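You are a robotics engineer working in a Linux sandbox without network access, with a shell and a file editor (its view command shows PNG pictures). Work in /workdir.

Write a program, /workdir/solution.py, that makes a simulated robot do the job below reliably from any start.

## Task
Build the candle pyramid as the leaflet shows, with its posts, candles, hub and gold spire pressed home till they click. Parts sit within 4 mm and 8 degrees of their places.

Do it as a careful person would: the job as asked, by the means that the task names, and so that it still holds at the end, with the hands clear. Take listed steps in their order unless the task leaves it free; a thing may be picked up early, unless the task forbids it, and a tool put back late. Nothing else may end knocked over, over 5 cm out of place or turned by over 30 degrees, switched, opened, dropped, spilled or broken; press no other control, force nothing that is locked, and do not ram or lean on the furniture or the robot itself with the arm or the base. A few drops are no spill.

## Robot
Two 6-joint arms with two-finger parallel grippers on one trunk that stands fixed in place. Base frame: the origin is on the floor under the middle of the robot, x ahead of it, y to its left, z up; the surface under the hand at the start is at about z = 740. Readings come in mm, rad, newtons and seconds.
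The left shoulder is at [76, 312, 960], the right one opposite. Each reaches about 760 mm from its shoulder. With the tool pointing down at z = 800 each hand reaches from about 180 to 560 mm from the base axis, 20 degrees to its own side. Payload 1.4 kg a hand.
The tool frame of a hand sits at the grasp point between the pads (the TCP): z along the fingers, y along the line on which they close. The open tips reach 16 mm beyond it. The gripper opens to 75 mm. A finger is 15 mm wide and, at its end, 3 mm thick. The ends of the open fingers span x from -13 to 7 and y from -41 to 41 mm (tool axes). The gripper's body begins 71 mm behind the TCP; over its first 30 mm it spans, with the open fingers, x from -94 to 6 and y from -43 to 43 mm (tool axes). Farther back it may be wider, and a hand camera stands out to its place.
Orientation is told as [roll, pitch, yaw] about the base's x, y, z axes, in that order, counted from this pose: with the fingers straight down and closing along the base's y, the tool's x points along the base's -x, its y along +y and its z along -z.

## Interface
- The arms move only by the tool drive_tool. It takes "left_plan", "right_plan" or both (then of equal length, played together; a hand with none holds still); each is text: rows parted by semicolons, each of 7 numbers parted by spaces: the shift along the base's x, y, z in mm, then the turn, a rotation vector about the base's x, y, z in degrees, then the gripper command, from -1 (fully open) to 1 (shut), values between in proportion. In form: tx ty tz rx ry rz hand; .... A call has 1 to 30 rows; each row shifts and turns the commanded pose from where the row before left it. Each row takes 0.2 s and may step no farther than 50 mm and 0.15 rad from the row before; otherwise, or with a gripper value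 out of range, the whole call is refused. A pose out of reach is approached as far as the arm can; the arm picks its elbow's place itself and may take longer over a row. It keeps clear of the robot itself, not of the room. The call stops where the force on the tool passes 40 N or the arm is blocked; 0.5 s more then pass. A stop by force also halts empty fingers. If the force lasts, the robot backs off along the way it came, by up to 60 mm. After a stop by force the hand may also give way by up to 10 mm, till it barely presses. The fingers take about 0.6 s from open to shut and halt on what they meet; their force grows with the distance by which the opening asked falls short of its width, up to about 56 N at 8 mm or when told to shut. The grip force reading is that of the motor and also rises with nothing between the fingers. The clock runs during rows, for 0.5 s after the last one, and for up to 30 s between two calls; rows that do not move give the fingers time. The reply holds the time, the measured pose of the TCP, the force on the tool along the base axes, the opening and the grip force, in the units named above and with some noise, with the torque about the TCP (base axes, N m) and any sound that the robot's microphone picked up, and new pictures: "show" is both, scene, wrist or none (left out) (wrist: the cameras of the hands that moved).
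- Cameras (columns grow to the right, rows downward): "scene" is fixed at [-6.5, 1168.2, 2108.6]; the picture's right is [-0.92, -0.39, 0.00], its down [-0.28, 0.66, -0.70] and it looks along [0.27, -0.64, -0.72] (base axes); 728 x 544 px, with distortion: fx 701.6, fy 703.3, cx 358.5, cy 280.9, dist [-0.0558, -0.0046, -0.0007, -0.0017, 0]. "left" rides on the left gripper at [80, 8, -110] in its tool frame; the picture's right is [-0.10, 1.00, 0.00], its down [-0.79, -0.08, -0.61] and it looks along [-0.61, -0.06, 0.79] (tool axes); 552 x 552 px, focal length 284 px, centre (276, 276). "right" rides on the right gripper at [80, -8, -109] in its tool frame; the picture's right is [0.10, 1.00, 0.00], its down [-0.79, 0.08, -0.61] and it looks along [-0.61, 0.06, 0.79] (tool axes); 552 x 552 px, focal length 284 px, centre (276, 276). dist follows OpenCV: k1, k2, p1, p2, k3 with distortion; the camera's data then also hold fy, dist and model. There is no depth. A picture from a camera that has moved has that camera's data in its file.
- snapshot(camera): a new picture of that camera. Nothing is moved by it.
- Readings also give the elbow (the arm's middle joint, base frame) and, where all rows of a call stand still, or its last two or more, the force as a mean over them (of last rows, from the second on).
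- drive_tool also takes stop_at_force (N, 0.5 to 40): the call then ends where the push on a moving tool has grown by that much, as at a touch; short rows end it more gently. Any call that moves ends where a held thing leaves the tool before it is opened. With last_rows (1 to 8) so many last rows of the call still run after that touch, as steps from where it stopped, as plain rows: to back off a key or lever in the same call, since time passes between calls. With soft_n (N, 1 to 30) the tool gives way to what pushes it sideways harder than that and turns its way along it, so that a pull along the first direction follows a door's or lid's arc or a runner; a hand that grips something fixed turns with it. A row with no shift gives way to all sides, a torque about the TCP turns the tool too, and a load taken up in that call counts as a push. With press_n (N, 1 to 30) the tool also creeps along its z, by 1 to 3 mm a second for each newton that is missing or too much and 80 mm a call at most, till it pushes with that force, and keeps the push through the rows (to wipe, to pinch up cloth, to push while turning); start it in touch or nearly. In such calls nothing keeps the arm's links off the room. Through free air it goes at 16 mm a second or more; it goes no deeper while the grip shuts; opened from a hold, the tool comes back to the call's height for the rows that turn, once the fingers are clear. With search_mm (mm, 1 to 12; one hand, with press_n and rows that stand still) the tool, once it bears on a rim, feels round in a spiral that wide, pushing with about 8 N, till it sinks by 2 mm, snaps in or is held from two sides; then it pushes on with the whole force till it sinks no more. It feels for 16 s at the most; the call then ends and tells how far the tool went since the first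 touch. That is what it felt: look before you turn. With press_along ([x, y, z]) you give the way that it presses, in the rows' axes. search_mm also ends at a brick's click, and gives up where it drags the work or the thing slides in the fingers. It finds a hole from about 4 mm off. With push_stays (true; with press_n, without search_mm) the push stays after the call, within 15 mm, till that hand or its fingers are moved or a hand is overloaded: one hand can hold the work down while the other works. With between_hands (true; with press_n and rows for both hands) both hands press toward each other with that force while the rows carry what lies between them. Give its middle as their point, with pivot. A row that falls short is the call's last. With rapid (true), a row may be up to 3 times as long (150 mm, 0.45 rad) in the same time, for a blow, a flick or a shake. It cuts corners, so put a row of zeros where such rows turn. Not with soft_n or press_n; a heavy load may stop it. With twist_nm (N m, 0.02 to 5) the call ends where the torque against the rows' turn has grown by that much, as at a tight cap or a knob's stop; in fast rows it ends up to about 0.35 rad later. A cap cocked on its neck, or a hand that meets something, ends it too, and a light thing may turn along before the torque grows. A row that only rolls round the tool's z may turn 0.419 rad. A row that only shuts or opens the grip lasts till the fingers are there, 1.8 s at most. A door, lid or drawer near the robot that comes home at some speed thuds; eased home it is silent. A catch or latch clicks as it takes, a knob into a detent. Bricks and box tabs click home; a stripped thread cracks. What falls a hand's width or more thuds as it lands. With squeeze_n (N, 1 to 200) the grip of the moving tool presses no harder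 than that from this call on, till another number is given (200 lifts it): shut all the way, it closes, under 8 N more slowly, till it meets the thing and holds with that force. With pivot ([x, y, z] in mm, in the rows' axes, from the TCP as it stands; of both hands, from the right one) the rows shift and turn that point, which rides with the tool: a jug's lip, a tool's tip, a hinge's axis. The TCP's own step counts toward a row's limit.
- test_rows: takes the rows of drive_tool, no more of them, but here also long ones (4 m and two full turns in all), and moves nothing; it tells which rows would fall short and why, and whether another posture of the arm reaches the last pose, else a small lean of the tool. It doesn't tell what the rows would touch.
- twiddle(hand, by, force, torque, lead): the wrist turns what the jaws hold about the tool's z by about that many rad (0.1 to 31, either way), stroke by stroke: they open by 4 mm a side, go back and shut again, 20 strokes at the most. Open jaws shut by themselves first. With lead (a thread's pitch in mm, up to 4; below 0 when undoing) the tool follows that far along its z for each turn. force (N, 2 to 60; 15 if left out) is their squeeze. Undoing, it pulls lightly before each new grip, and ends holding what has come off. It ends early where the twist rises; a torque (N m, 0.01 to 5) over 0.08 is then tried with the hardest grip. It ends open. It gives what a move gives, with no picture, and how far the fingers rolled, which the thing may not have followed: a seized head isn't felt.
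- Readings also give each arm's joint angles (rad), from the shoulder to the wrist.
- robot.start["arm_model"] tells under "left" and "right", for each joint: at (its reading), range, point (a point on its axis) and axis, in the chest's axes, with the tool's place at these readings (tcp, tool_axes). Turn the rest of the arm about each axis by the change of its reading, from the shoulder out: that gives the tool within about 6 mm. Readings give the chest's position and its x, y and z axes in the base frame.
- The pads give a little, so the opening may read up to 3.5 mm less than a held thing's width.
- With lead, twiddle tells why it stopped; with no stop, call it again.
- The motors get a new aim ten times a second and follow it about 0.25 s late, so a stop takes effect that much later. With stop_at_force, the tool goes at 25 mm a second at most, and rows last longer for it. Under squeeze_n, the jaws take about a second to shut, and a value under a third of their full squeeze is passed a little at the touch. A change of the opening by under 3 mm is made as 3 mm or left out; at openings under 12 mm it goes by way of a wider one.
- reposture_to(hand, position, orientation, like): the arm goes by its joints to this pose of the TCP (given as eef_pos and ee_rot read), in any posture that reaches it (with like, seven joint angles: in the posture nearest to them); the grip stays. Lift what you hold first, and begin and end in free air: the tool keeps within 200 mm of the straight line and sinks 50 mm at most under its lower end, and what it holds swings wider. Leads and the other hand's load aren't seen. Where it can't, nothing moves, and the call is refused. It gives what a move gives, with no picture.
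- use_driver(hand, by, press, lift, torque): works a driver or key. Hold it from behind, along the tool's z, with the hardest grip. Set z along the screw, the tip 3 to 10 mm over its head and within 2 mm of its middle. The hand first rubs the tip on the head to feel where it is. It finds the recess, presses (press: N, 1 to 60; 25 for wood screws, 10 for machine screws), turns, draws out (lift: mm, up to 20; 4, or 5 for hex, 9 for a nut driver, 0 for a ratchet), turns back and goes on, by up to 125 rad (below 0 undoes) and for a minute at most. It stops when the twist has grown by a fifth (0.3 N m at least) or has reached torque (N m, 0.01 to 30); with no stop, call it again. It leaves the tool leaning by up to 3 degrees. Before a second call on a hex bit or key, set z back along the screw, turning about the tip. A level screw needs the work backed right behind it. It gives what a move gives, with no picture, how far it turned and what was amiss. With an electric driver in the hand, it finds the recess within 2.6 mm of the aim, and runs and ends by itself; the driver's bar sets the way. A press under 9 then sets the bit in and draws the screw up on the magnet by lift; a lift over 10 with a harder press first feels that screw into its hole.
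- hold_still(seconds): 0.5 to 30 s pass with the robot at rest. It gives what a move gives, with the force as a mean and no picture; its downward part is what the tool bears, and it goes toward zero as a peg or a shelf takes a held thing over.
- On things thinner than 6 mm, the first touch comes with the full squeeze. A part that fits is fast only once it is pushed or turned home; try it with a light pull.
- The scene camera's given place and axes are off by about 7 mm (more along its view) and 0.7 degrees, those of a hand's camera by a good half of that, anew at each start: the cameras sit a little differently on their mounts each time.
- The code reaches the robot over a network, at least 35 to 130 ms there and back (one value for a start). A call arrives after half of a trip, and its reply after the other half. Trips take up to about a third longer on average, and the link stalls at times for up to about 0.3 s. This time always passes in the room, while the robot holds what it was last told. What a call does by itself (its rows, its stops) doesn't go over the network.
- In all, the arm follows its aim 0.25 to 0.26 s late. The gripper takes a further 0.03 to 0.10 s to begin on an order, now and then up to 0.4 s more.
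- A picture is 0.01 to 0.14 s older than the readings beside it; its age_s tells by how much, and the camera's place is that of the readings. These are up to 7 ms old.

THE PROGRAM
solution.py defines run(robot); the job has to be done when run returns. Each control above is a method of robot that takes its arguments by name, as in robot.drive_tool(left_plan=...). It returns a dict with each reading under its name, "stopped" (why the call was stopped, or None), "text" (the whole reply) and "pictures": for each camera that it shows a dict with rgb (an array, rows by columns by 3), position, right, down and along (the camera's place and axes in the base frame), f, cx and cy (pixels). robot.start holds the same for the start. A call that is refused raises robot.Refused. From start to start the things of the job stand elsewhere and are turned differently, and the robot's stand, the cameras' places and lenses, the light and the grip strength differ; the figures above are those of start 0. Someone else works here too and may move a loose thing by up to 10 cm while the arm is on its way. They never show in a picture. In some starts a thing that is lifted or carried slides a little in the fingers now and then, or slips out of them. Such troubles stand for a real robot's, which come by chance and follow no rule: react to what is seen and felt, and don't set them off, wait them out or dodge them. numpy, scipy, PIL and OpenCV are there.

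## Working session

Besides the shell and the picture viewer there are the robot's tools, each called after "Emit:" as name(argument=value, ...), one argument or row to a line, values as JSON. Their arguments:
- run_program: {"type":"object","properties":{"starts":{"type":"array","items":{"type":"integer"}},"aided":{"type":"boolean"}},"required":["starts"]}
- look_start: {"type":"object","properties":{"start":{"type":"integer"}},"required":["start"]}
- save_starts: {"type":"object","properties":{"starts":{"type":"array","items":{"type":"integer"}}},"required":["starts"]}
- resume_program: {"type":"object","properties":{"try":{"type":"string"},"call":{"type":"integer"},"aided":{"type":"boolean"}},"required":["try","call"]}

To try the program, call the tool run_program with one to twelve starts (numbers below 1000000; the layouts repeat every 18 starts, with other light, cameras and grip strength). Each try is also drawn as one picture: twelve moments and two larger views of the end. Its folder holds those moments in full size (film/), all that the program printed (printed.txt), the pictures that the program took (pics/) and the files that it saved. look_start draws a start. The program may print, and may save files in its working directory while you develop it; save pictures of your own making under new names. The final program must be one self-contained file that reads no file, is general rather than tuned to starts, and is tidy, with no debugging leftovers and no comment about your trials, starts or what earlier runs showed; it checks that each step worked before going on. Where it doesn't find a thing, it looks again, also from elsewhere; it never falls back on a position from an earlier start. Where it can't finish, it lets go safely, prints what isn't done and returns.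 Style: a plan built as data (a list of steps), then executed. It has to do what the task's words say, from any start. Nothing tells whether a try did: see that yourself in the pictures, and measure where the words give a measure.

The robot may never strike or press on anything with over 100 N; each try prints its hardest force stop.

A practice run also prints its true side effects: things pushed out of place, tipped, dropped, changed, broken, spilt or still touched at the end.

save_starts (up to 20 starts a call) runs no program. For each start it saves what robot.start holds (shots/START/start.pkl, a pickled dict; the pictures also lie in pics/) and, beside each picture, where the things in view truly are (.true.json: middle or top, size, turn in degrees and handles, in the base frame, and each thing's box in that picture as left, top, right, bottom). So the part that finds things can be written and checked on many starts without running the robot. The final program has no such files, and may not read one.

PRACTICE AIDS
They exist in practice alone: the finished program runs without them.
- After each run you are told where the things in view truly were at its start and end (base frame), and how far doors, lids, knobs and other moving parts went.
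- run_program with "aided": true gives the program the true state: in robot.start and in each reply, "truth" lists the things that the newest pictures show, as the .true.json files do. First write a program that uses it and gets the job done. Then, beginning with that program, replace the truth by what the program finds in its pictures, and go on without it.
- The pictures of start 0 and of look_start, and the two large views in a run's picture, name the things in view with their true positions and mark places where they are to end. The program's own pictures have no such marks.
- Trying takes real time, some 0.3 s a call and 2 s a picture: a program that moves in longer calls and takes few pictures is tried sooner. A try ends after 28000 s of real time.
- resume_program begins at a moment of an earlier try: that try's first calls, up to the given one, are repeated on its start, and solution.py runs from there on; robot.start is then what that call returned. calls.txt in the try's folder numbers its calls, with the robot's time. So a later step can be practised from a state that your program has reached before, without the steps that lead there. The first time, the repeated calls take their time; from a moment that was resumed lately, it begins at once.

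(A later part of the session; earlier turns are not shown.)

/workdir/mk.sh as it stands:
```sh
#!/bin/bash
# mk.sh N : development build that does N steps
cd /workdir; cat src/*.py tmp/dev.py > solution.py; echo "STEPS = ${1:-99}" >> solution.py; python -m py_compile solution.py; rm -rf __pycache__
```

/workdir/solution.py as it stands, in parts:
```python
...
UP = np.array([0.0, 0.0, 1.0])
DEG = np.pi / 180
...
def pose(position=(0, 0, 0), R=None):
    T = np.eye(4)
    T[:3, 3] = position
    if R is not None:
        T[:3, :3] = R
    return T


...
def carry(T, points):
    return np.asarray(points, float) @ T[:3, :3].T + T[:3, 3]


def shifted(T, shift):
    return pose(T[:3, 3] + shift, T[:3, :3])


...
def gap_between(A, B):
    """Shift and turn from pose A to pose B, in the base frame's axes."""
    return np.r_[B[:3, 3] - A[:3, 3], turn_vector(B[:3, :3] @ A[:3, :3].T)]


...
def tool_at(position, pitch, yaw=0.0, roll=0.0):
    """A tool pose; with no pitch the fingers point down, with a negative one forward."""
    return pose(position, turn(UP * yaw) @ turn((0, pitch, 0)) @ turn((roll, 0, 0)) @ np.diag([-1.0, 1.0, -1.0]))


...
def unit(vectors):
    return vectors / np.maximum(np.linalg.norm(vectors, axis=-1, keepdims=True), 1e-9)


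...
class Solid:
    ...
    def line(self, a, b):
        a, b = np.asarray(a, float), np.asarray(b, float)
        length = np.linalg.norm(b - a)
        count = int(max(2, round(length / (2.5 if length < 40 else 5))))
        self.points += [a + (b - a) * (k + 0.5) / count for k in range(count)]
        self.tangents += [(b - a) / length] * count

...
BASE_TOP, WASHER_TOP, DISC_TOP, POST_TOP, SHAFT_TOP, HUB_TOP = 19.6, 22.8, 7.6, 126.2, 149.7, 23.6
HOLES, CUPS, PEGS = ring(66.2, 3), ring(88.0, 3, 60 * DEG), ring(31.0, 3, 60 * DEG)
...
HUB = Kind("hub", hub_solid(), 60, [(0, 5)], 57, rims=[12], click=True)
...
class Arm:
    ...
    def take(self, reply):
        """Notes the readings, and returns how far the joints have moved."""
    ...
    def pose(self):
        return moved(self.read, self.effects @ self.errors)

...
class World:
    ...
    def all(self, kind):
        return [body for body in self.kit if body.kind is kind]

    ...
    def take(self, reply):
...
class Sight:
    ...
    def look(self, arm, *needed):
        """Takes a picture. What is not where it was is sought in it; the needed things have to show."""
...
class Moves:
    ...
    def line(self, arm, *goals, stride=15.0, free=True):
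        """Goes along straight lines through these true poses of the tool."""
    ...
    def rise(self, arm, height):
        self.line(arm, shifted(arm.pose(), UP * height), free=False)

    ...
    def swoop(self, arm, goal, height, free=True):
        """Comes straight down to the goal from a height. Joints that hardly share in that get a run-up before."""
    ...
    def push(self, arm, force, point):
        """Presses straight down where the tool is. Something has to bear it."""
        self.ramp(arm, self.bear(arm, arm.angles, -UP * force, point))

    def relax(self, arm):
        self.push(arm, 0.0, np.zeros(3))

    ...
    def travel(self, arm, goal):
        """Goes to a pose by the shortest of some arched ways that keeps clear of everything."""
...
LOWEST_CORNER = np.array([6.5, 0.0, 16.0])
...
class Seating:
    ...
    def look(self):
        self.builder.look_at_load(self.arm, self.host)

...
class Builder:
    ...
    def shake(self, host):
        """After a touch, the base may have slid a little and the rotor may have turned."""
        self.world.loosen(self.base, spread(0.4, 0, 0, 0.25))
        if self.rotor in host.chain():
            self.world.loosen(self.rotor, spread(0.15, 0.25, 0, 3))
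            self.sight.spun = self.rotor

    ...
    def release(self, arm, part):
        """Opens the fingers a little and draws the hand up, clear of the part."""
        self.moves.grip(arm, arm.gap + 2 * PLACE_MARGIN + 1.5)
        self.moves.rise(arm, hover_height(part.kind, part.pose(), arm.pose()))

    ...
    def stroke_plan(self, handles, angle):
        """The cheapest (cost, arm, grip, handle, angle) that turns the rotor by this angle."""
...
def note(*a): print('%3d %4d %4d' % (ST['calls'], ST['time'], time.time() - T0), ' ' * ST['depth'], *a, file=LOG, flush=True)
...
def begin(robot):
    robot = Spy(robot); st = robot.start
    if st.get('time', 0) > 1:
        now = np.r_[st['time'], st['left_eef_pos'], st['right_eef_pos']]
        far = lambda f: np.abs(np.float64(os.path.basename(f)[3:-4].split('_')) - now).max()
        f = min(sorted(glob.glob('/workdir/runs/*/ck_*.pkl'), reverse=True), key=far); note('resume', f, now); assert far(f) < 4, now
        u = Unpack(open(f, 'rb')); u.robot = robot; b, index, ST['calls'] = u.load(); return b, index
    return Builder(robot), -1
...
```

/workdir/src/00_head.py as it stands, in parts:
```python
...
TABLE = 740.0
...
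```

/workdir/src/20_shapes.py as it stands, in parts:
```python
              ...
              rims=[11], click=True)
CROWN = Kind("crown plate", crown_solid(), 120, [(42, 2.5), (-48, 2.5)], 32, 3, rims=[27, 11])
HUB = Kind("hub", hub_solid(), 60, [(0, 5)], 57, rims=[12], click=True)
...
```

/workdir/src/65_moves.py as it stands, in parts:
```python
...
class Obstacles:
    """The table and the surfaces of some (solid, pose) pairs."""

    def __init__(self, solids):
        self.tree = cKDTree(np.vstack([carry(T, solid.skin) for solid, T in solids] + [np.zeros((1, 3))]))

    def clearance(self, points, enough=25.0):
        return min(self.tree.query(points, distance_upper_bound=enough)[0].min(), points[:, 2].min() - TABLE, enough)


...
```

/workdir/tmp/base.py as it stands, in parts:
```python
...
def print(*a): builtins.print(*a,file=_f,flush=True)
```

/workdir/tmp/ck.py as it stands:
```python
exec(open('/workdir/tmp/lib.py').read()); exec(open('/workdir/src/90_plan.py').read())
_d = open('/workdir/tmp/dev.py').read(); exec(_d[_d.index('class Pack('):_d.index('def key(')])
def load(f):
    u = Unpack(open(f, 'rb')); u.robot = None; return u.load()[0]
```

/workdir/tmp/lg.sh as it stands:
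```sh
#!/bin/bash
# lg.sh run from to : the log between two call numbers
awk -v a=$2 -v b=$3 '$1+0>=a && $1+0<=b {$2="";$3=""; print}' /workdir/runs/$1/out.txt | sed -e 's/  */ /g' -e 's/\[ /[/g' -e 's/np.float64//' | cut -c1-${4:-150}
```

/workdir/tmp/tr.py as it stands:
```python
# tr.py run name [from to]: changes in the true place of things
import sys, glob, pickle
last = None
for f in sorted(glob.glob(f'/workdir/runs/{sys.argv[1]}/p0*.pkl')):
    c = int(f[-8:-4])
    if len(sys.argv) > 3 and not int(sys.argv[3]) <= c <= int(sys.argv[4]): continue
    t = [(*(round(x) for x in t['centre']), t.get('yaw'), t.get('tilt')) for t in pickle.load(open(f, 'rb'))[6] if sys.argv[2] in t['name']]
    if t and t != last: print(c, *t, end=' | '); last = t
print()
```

```bash
cd /workdir && grep -v travel runs/021_start3/out.txt | awk '{$1="";$2="";$3=""; print}' | sed -e 's/  */ /g' -e 's/\[ /[/g' | awk '/edge/ && $5==860 && $7>208 {print}' | cut -c1-150| head -8; for s in 0 3 9; do echo --- $s; awk '$1+0>370' runs/017_start$s/out.txt | grep -E -B1 -A1 "heard" | awk '{$2="";$3=""; print}' | sed -e 's/  */ /g' -e 's/\[ /[/g' | cut -c1-130 | tail -32; done
```

```text
 edge -395 45 0 860 x 248.0 q [-0.75 -0.62 2.87 0.26 1.07 -0.58] cam [101.63 -395. 883.33] wrist [161.47 -394.95 1008.75]
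 edge -395 55 0 860 x 328.0 q [-0.54 -0.29 2.87 -0.32 1.13 -0.33] cam [179.8 -395. 857.56] wrist [216.96 -394.95 991.47]
 edge -312 25 0 860 x 272.0 q [-0.07 -0.37 2.63 0.45 1.54 -0.06] cam [142.44 -312. 931.99] wrist [241.57 -311.95 1029.38]
 edge -312 35 -25 860 x 272.0 q [0.08 -0.51 2.75 0.35 1.86 0.44] cam [145.03 -252.79 908.4 ] wrist [218.2 -286.86 1021.52]
 edge -220 25 0 860 x 232.0 q [0.51 -0.46 2.67 0.54 1.78 0.47] cam [102.44 -220. 931.99] wrist [201.57 -219.95 1029.38]
 edge -100 55 0 860 x 328.0 q [0.91 0.02 2.57 -0.17 2.27 0.63] cam [179.8 -100. 857.56] wrist [216.96 -99.95 991.47]
 edge 0 55 0 860 x 328.0 q [1.09 0.31 2.18 0.07 2.38 0.83] cam [179.8 0. 857.56] wrist [216.96 0.05 991.47]
--- 0
390 push 16 F [-0.8 -1.1 17.4] gap 56.1 OFF [-3.07 -2.88 -2.06] tilt 0.4
391 !! heard: snap
391 push 20 F [-1.7 0.7 20.2] gap 56.1 OFF [-4.8 -3.04 -4.59] tilt 0.5
-- 
480 line <463.9 -37.7 969.7 p43 h39> err [1.83 1.44 4.62] F [1. -0.3 1.6] OFF [2.09 0.32 17.17] tilt 0.5
481 !! heard: pop
481 coax F [-0.5 -0.3 1.3] OFF [4.4 -0.38 17.59] tilt 1.1
-- 
506 line <466.5 -37.4 969.6 p44 h38> err [3.55 2.37 5.13] F [-0.6 -0.2 4.1] OFF [6.42 -0.96 17.72] tilt 1.3
507 !! heard: pop
507 coax F [-0.3 0.2 1.4] OFF [7.85 -1.17 17.82] tilt 1.7
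-- 
623 line <439.9 -26.5 968.4 p37 h90> err [-0.6 0.33 0.24] F [4.3 1.3 3.4] OFF [-4.03 -0.2 12.74] tilt 1.1
624 !! heard: pop
624 line <439.3 -26.2 954.4 p37 h90> err [-0.27 1.74 13.56] F [3. -0.2 7.4] OFF [-2.09 1.52 11.97] tilt 1.7
--- 3
371 !! heard: snap
371 push 16 F [-2.8 -1.5 17.4] gap 56.2 OFF [-2.59 -2.29 -3.81] tilt 0.8
-- 
471 push 0.0 F [-0.9 0.3 -1.2] gap 9.2
472 !! heard: pop
472 line <470.9 -9.2 1041.7 p44 h37> err [-3.73 -3.19 -12.12] F [-1.2 -0.7 -2.2]
473 !! heard: pop
473 TROUBLE the right arm did not get there
--- 9
465 enter 18 11
466 !! heard: pop, pop
467 mend vane (np.float64(0.34427539147218594), 57) <519.6 535.7 740.0 p0 h-2>
467 look right vane 0.48/32 hub 0.71/161 vane 0.34/57 OFF [8.2 -2.67 31.78] tilt 2.2 hand [10.65 0.05 16.17]
468 !! heard: snap, pop
469 mend vane (np.float64(0.35725752105377623), 53) <519.5 536.1 740.0 p0 h-3>
-- 
471 look right vane 0.49/32 hub 0.71/163 base 0.83/14 vane 0.37/56 OFF [4.16 -2.89 31.22] tilt 1.1 hand [10.83 -0.08 16.23]
472 !! heard: pop
473 mend vane (np.float64(0.40368660762540404), 53) <519.6 536.3 740.0 p0 h-2>
```

```bash
cd /workdir && for n in "fan hub" "crown" "turned post" "pyramid base" "turntable"; do echo "== $n"; python tmp/tr.py 017_start0 "$n" 336 530 | sed -e 's/, None//g' | cut -c1-1800; done; python - <<'EOF'
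import pickle
t = pickle.load(open('/workdir/runs/017_start0/p0483.pkl','rb'))[6] if __import__('os').path.exists('/workdir/runs/017_start0/p0483.pkl') else None
print(t[:3] if t else None)
EOF
```

```text
== fan hub

== crown
339 (528, -291, 745, -100.0, 0) | 345 (525, -291, 787, -100.0, 1) | 347 (464, -46, 940, -81.0, 0) | 349 (467, -48, 919, -81.0, 0) | 351 (467, -47, 918, -81.0, 1) | 353 (466, -45, 918, -81.0, 1) | 357 (467, -45, 904, -81.0, 0) | 365 (467, -46, 890, -81.0, 0) | 
== turned post
339 (408, 3, 824, -150.0, 0) (515, -38, 824, 180.0, 0) | 365 (409, 3, 824, -150.0, 0) (515, -39, 824, 179.0, 0) | 
== pyramid base
339 (450, -48, 772, -81.0, 0) | 365 (450, -49, 772, -81.0, 0) | 
== turntable
339 (450, -48, 844, 57.0, 0) | 365 (450, -49, 844, 56.0, 0) | 395 (450, -49, 844, 57.0, 0) | 412 (450, -49, 844, 56.0, 0) | 428 (450, -49, 844, 55.0, 0) | 491 (450, -49, 844, 54.0, 0) | 
[{'name': 'pyramid base', 'centre': [450.0, -49.0, 772.0], 'size': [199.0, 230.0, 64.0], 'yaw': -81.0, 'tilt': 0, 'foot_top_z': [740.0, 804.0]}, {'name': 'turntable', 'centre': [450.0, -49.0, 844.0], 'size': [92.0, 92.0, 162.0], 'yaw': 55.0, 'tilt': 0, 'foot_top_z': [763.0, 925.0]}, {'name': 'little fir', 'centre': [439.0, -77.0, 798.0], 'size': [24.0, 24.0, 54.0], 'yaw': -32.0, 'tilt': 0, 'foot_top_z': [771.0, 825.0]}]
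```

```bash
cd /workdir && cat > tmp/x6.py <<'EOF'
def run(robot):
    b, first = begin(robot); w = b.world; L, R = b.arms; m = b.moves; hub = w.all(HUB)[0]
    def poke(spot, pitch, yaw, forces):
        R.opening = 0.0
        T = tool_at(spot, -pitch * DEG, yaw * DEG) @ pose(-LOWEST_CORNER)
        m.travel(R, shifted(T, UP * 40)); m.line(R, shifted(T, UP * 8)); m.swoop(R, shifted(T, UP * 2), 6); m.line(R, shifted(R.pose(), -UP * 5), free=False)
        for f in forces:
            m.clicked = False; m.push(R, f, LOWEST_CORNER); note('   at', gap_between(T, R.pose())[:3])
            if m.clicked: break
        m.relax(R); m.rise(R, 40); b.sight.look(R)
    try:
        c = hub.pose()[:3, 3]; d = np.r_[unit(c[:2] - R.foot), 0]; az = np.degrees(np.arctan2(d[1], d[0]))
        poke(c + 22 * d + UP * HUB_TOP, 35, az, (2, 4, 6, 8))
        cost, arm, grip, handle, angle = b.stroke_plan([hub], 0.0)
        b.take(arm, hub, grip); T = arm.pose()
        for k in (1, 2, 3, 4, 5, 6, 7, 8, 10, 12, 6, 3, 0, -2, 0):
            m.line(arm, shifted(T, d * k), free=False); note('   moved', k, gap_between(T, arm.pose())[:3] @ d, 'F', arm.force @ d)
        m.relax(arm); b.release(arm, hub); b.shake(hub); b.sight.look(arm, hub)
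        for k in (2, 0, 1):
            poke(carry(b.base.pose(), (*HOLES[k] * 1.0, BASE_TOP + 137)), 35, az + (0, 10, 0)[k], (3, 7, 12, 16, 20))
    except Exception:
        note(traceback.format_exc()); print(traceback.format_exc()[-300:])
EOF
./mk.sh 1 && cat tmp/x6.py >> solution.py && python -m py_compile solution.py && rm -rf __pycache__
```

```text
(no output)
```

Emit:
resume_program(
  try="017_start3",
  call=376,
)

```text
start 3: the program ran to its end; ended at 758 s after 70 calls; force stops 0; side effects: none; picture: runs/022_start3/film.png
truly, at the start (base frame, mm): pyramid base middle [458.0, -18.0, 772.0], turned -89.0 degrees; turntable middle [550.0, 150.0, 821.0], turned -90.0 degrees; little fir middle [363.0, 290.0, 767.0], turned -83.0 degrees; little fir middle [278.0, 149.0, 767.0], turned -90.0 degrees; little toadstool middle [395.0, 187.0, 760.0], turned -107.0 degrees; crown plate middle [616.0, -296.0, 745.0], turned -120.0 degrees; fan vane middle [383.0, -267.0, 766.0], turned 0.0 degrees; fan vane middle [383.0, -313.0, 766.0], turned 0.0 degrees; fan vane middle [383.0, -359.0, 766.0], turned 0.0 degrees; fan vane middle [383.0, -405.0, 766.0], turned 0.0 degrees; fan vane middle [383.0, -451.0, 766.0], turned 0.0 degrees; fan vane middle [383.0, -497.0, 766.0], turned 0.0 degrees; turned post middle [517.0, 361.0, 821.0], turned -83.0 degrees; red candle middle [457.0, 354.0, 781.0], turned -83.0 degrees; turned post middle [523.0, 306.0, 821.0], turned -83.0 degrees; red candle middle [464.0, 299.0, 781.0], turned -83.0 degrees
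truly, at the end (base frame, mm): pyramid base middle [458.0, -18.0, 772.0], turned -89.0 degrees; turntable middle [458.0, -18.0, 844.0], turned -173.0 degrees; little fir middle [486.0, -30.0, 798.0], turned 88.0 degrees; little fir middle [433.0, -36.0, 798.0], turned -119.0 degrees; little toadstool middle [454.0, 13.0, 791.0], turned -176.0 degrees; crown plate middle [476.0, -17.0, 890.0], turned -89.0 degrees; fan vane middle [383.0, -267.0, 766.0], turned 0.0 degrees; fan vane middle [383.0, -313.0, 766.0], turned 0.0 degrees; fan vane middle [383.0, -359.0, 766.0], turned 0.0 degrees; fan vane middle [383.0, -405.0, 766.0], turned 0.0 degrees; fan vane middle [383.0, -451.0, 766.0], turned 0.0 degrees; fan vane middle [383.0, -497.0, 766.0], turned 0.0 degrees; turned post middle [426.0, -76.0, 824.0], turned -115.0 degrees; red candle middle [501.0, 59.0, 797.0], turned -139.0 degrees; turned post middle [524.0, -17.0, 824.0], turned -158.0 degrees; red candle middle [370.0, -20.0, 797.0], turned -126.0 degrees
```

```bash
cd /workdir && tmp/lg.sh 022_start3 376 460 130 | grep -v -E "travel|line <.*F \[.*\] *$" | sed -e 's/gap [0-9.]*//' | awk '/ at \[|moved/{printf " %s\n", $0; next} {printf "%s | ", $0}' | cut -c1-260
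```

```text
381 push 2 F [0.4 -0.6 6.3]  |  381 at [2.28 1.53 0.05]
382 push 4 F [-0.6 -0.5 6.4]  |  382 at [2.17 1.32 -0.44]
383 push 6 F [0.6 -0.6 9. ]  |  383 at [2.44 1.39 -0.93]
384 push 8 F [-3.5 -1.9 8.5]  |  384 at [2.46 0.45 -1.71]
385 push 0.0 F [0. 0.3 1.3]  | 387 look right base 0.89/11 | 387 stroke_plan (0.01 right <0.0 5.4 21.7 p37 h-90> hub 0.00) | 387 take right hub <0.0 5.4 21.7 p37 h-90> | 389 look right hub 0.82/169 base 0.86/46 | 391 look right hub 0.77/141 base 0.87/54 | 393 
 395 moved 2 1.19731656467897 F 2.056910643169662
 396 moved 3 1.8014988951238213 F -3.8927773347701446
 397 moved 4 2.545051703932072 F -2.138576715892629
 398 moved 5 2.60334852408796 F 0.7012371149831799
 399 moved 6 2.8760381261617844 F -1.8260634186766809
 400 moved 7 3.5810880321080636 F -3.6477791166012437
 401 moved 8 3.4263189217263075 F -3.359220085985017
 402 moved 10 3.9614242789261653 F -4.892376753293353
403 !! heard: pop, pop |  403 moved 12 4.8314119374345506 F -5.348615650107632
404 !! heard: snap, snap |  404 moved 6 2.960435244822913 F 2.0188053828940205
 405 moved 3 1.8298169334537422 F 2.0133498307223365
 406 moved 0 0.8323158939847985 F 2.600271164878592
 407 moved -2 -0.23966670521302785 F 2.311712134262365
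 408 moved 0 -0.17468487548321945 F -0.9418876123999631
409 push 0.0 F [-1. -0.2 -1.6]  | 410 grip 64.60  F [-1.25 -0.68 -0.45] | 412 best_spin 0 | 412 look right hub 0.83/162 base 0.86/48 | 417 push 3 F [0.1 0.8 4.9]  |  417 at [1.71 0.68 -2.07]
418 push 7 F [0.8 -0.7 8.7]  |  418 at [1.14 0.79 -3.03]
419 push 12 F [-0.6 -1. 13.9]  |  419 at [0.98 0.24 -4.61]
420 push 16 F [-2.1 -1.3 18.8]  |  420 at [0.57 -0.81 -5.52]
421 !! heard: pop | 421 push 20 F [-1.4 -2. 20. ]  |  421 at [-1.51 -2.44 -10.72]
422 push 0.0 F [-1.6 -0.8 2.4]  | 423 !! heard: snap | 424 look right base 0.82/104 | 429 !! heard: pop | 429 push 3 F [0. 0.7 3.3]  |  429 at [0.8 -0.11 -2.55]
430 push 7 F [-0.9 -0.3 8.4]  |  430 at [0.36 -0.64 -3.98]
431 push 12 F [0.5 1.2 11.7]  |  431 at [0.3 -0.17 -5.99]
432 !! heard: snap | 432 push 16 F [-1.5 -1.2 16.3]  |  432 at [-0.46 -0.02 -7.99]
433 !! heard: pop | 433 push 0.0 F [-1.5 -1.1 1.5]  | 435 look right base 0.86/14 | 440 !! heard: pop | 440 push 3 F [1.3 -0.2 5.1]  |  440 at [1.7 0.62 -1.96]
441 push 7 F [0.7 -0.7 8. ]  |  441 at [1.49 1.1 -3.25]
442 push 12 F [-0.9 -1.3 14.7]  |  442 at [1.68 0.47 -4.72]
443 !! heard: snap | 443 push 16 F [-2.3 -0.9 17.9]  |  443 at [0.71 -0.39 -6.14]
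444 push 0.0 F [-1.6 -0.5 0.3]  | 446 look right base 0.86/50 | 
```

```bash
cd /workdir && cat tmp/lib.py | head -20 && python - <<'EOF'
import re
p='/workdir/src/20_shapes.py'; s=open(p).read()
s=s.replace("[(42, 2.5), (-48, 2.5)], 32, 3, rims=[27, 11])","[(24, 2.5), (42, 2.5)], 34.5, 3, rims=[26, 10])")
open(p,'w').write(s)
p='/workdir/src/65_moves.py'; s=open(p).read()
s=s.replace('''    """The table and the surfaces of some (solid, pose) pairs."""''','''    """The table, the robot's front and the surfaces of some (solid, pose) pairs."""''')
s=s.replace('''        return min(self.tree.query(points, distance_upper_bound=enough)[0].min(), points[:, 2].min() - TABLE, enough)''','''        x, _, z = points.T
        front = np.maximum(x - 150, np.minimum(z - 842, x - 112))
        return min(self.tree.query(points, distance_upper_bound=enough)[0].min(), z.min() - TABLE, front.min(), enough)''')
open(p,'w').write(s)
EOF
python tmp/y1.py 2>&1 | sed -e 's/  */ /g' | cut -c1-260
```

```text
import pickle,sys,time,os,json,glob
for f in sorted(glob.glob('/workdir/src/[0-8]*.py')): exec(compile(open(f).read(),f,'exec'))
np.set_printoptions(linewidth=220,suppress=True,precision=2)
NAMES={'pyramid base':BASE,'turntable':TURNTABLE,'little fir':FIR,'little toadstool':TOADSTOOL,'crown plate':CROWN,'fan vane':VANE,'turned post':POST,'red candle':CANDLE,'fan hub':HUB}
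def shot(k):
    d=pickle.load(open(f'/workdir/shots/{k}/start.pkl','rb')); d['truth']=[t for c in ('scene','left','right') for t in json.load(open(f'/workdir/shots/{k}/pics/000_{c}.true.json'))['things']]; return d
def draw(v,bodies,sc=2,flip=True):
    im=cv2.resize(v.rgb.astype('u1')[:,:,::-1],None,fx=sc,fy=sc,interpolation=cv2.INTER_CUBIC)
    for b in bodies:
        s,T=b if isinstance(b,tuple) else (b.solid,b.pose())
        for p in v.outline(s,T)[1]:
            q=((p+.5)*sc-.5)*16; cv2.circle(im,tuple(int(x) for x in q),int(6*min(sc,2)),(255,0,255),-1,cv2.LINE_AA,4)
    return im[::-1,::-1].copy() if flip else im
0 [450.0, -48.0] 9.0 [528.0, -291.0] -10.0 pick [1.25 0.93 inf inf inf inf inf inf 2.08 1.13 2.31 inf inf inf inf inf] place [ inf 1.5 0.13 0.08 0.14 0.25 0.41 0.62 inf inf 0.62 0.27 0.34 0.46 0.61 0.8 ]
1 [473.0, -67.0] 2.0 [606.0, -307.0] 6.0 pick [ inf inf 1.25 0.82 1.52 inf inf inf inf inf 2.48 1.12 1.72 inf inf inf] place [ inf inf 0.33 0.1 0.17 0.29 0.45 0.66 inf inf 1.04 0.3 0.36 0.49 0.64 0.84]
2 [492.0, -67.0] 11.0 [546.0, -291.0] 6.0 pick [1.94 0.93 inf inf inf inf inf inf 3.06 1.39 2.89 inf inf inf inf inf] place [ inf inf 0.65 0.04 0.1 0.2 0.35 0.54 inf inf 1.86 0.36 0.3 0.41 0.55 0.74]
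3 [458.0, -18.0] 1.0 [616.0, -296.0] -30.0 pick [ inf inf 2.39 1.1 1.65 inf inf inf inf inf inf 1.75 1.88 inf inf inf] place [ inf inf 1. 0.2 0.23 0.36 0.54 0.76 inf inf inf 0.6 0.42 0.55 0.72 0.94]
4 [501.0, -47.0] 1.0 [568.0, -264.0] -9.0 pick [ inf 1.38 inf inf inf inf inf inf 3.74 2.62 1.89 inf inf inf inf inf] place [ inf inf inf 0.41 0.18 0.3 0.46 0.67 inf inf inf 1.16 0.4 0.5 0.65 0.86]
5 [459.0, -37.0] -13.0 [519.0, -269.0] 15.0 pick [1.13 0.93 0.84 1.65 inf inf inf inf 1.74 1.13 1.04 1.03 2.07 inf inf inf] place [ inf inf 1.08 0.36 0.37 0.53 0.73 0.98 inf inf 1.99 0.75 0.55 0.71 0.9 1.15]
6 [468.0, -52.0] -4.0 [556.0, -275.0] 9.0 pick [2.74 1.03 2.57 inf inf inf inf inf 2.84 1.78 1.04 inf inf inf inf inf] place [ inf inf 0.61 0.16 0.24 0.37 0.55 0.78 inf inf 1.45 0.44 0.43 0.57 0.74 0.95]
7 [462.0, -38.0] 10.0 [534.0, -271.0] 15.0 pick [1.44 0.93 3.5 inf inf inf inf inf 2.06 1.19 2.77 inf inf inf inf inf] place [ inf inf 0.39 0.07 0.14 0.25 0.4 0.61 inf inf 1.23 0.3 0.33 0.45 0.6 0.79]
8 [476.0, -102.0] 13.0 [647.0, -337.0] 2.0 pick [ inf inf inf 1.72 1.58 inf inf inf inf inf inf inf 2.17 inf inf inf] place [ inf 1.12 0.04 0.02 0.08 0.17 0.32 0.51 inf inf 0.43 0.22 0.28 0.38 0.52 0.7 ]
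9 [466.0, -29.0] 1.0 [540.0, -257.0] -6.0 pick [1.71 0.93 0.84 2.02 inf inf inf inf 2.19 1.3 1.04 1.03 2.35 inf inf inf] place [ inf inf 0.96 0.17 0.22 0.34 0.51 0.73 inf inf 2.16 0.57 0.41 0.54 0.7 0.91]
10 [514.0, -42.0] -18.0 [609.0, -312.0] -3.0 pick [ inf inf 1.36 0.81 1.94 inf inf inf inf inf 2.76 1.17 1.72 inf inf inf] place [ inf inf inf inf 1.02 0.61 0.74 0.99 inf inf inf inf 1.7 0.95 0.91 1.15]
11 [501.0, -37.0] 8.0 [531.0, -282.0] -5.0 pick [1.33 0.92 2.46 inf inf inf inf inf 2.31 1.15 1.03 3.26 inf inf inf inf] place [ inf inf inf 0.37 0.13 0.24 0.4 0.6 inf inf inf 1.2 0.35 0.44 0.59 0.79]
12 [507.0, -61.0] 15.0 [556.0, -301.0] 4.0 pick [2.65 1.02 2.36 inf inf inf inf inf 3.28 1.74 2.42 inf inf inf inf inf] place [ inf inf 1.45 0.11 0.08 0.18 0.32 0.51 inf inf inf 0.69 0.28 0.38 0.52 0.71]
13 [496.0, -67.0] -2.0 [520.0, -283.0] -11.0 pick [1.13 0.93 3.08 inf inf inf inf inf 1.74 1.13 2.77 inf inf inf inf inf] place [ inf inf 1.18 0.19 0.19 0.31 0.48 0.69 inf inf inf 0.66 0.38 0.51 0.67 0.88]
14 [460.0, -50.0] -6.0 [564.0, -285.0] -3.0 pick [3.57 1.2 inf inf inf inf inf inf 3.16 2.22 2.78 inf inf inf inf inf] place [ inf inf 0.51 0.18 0.27 0.41 0.59 0.83 inf inf 1.22 0.42 0.46 0.6 0.78 1. ]
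15 [490.0, -85.0] -2.0 [569.0, -303.0] 6.0 pick [ inf 1.34 0.83 0.82 1.98 inf inf inf 3.55 2.57 1.06 1.02 1.72 inf inf inf] place [ inf inf 0.53 0.11 0.18 0.3 0.46 0.68 inf inf 1.42 0.37 0.37 0.5 0.65 0.86]
16 [489.0, -36.0] -13.0 [553.0, -276.0] 12.0 pick [2.47 1. inf inf inf inf inf inf 2.6 1.65 1.87 inf inf inf inf inf] place [ inf inf inf 1. 0.41 0.49 0.69 0.93 inf inf inf 1.86 0.75 0.68 0.87 1.1 ]
17 [474.0, -76.0] 1.0 [522.0, -281.0] -4.0 pick [1.16 0.92 0.83 2.78 inf inf inf inf 1.85 1.12 1.03 1.02 3.08 inf inf inf] place [ inf inf 0.27 0.1 0.17 0.29 0.45 0.66 inf inf 0.9 0.29 0.36 0.49 0.64 0.85]
```

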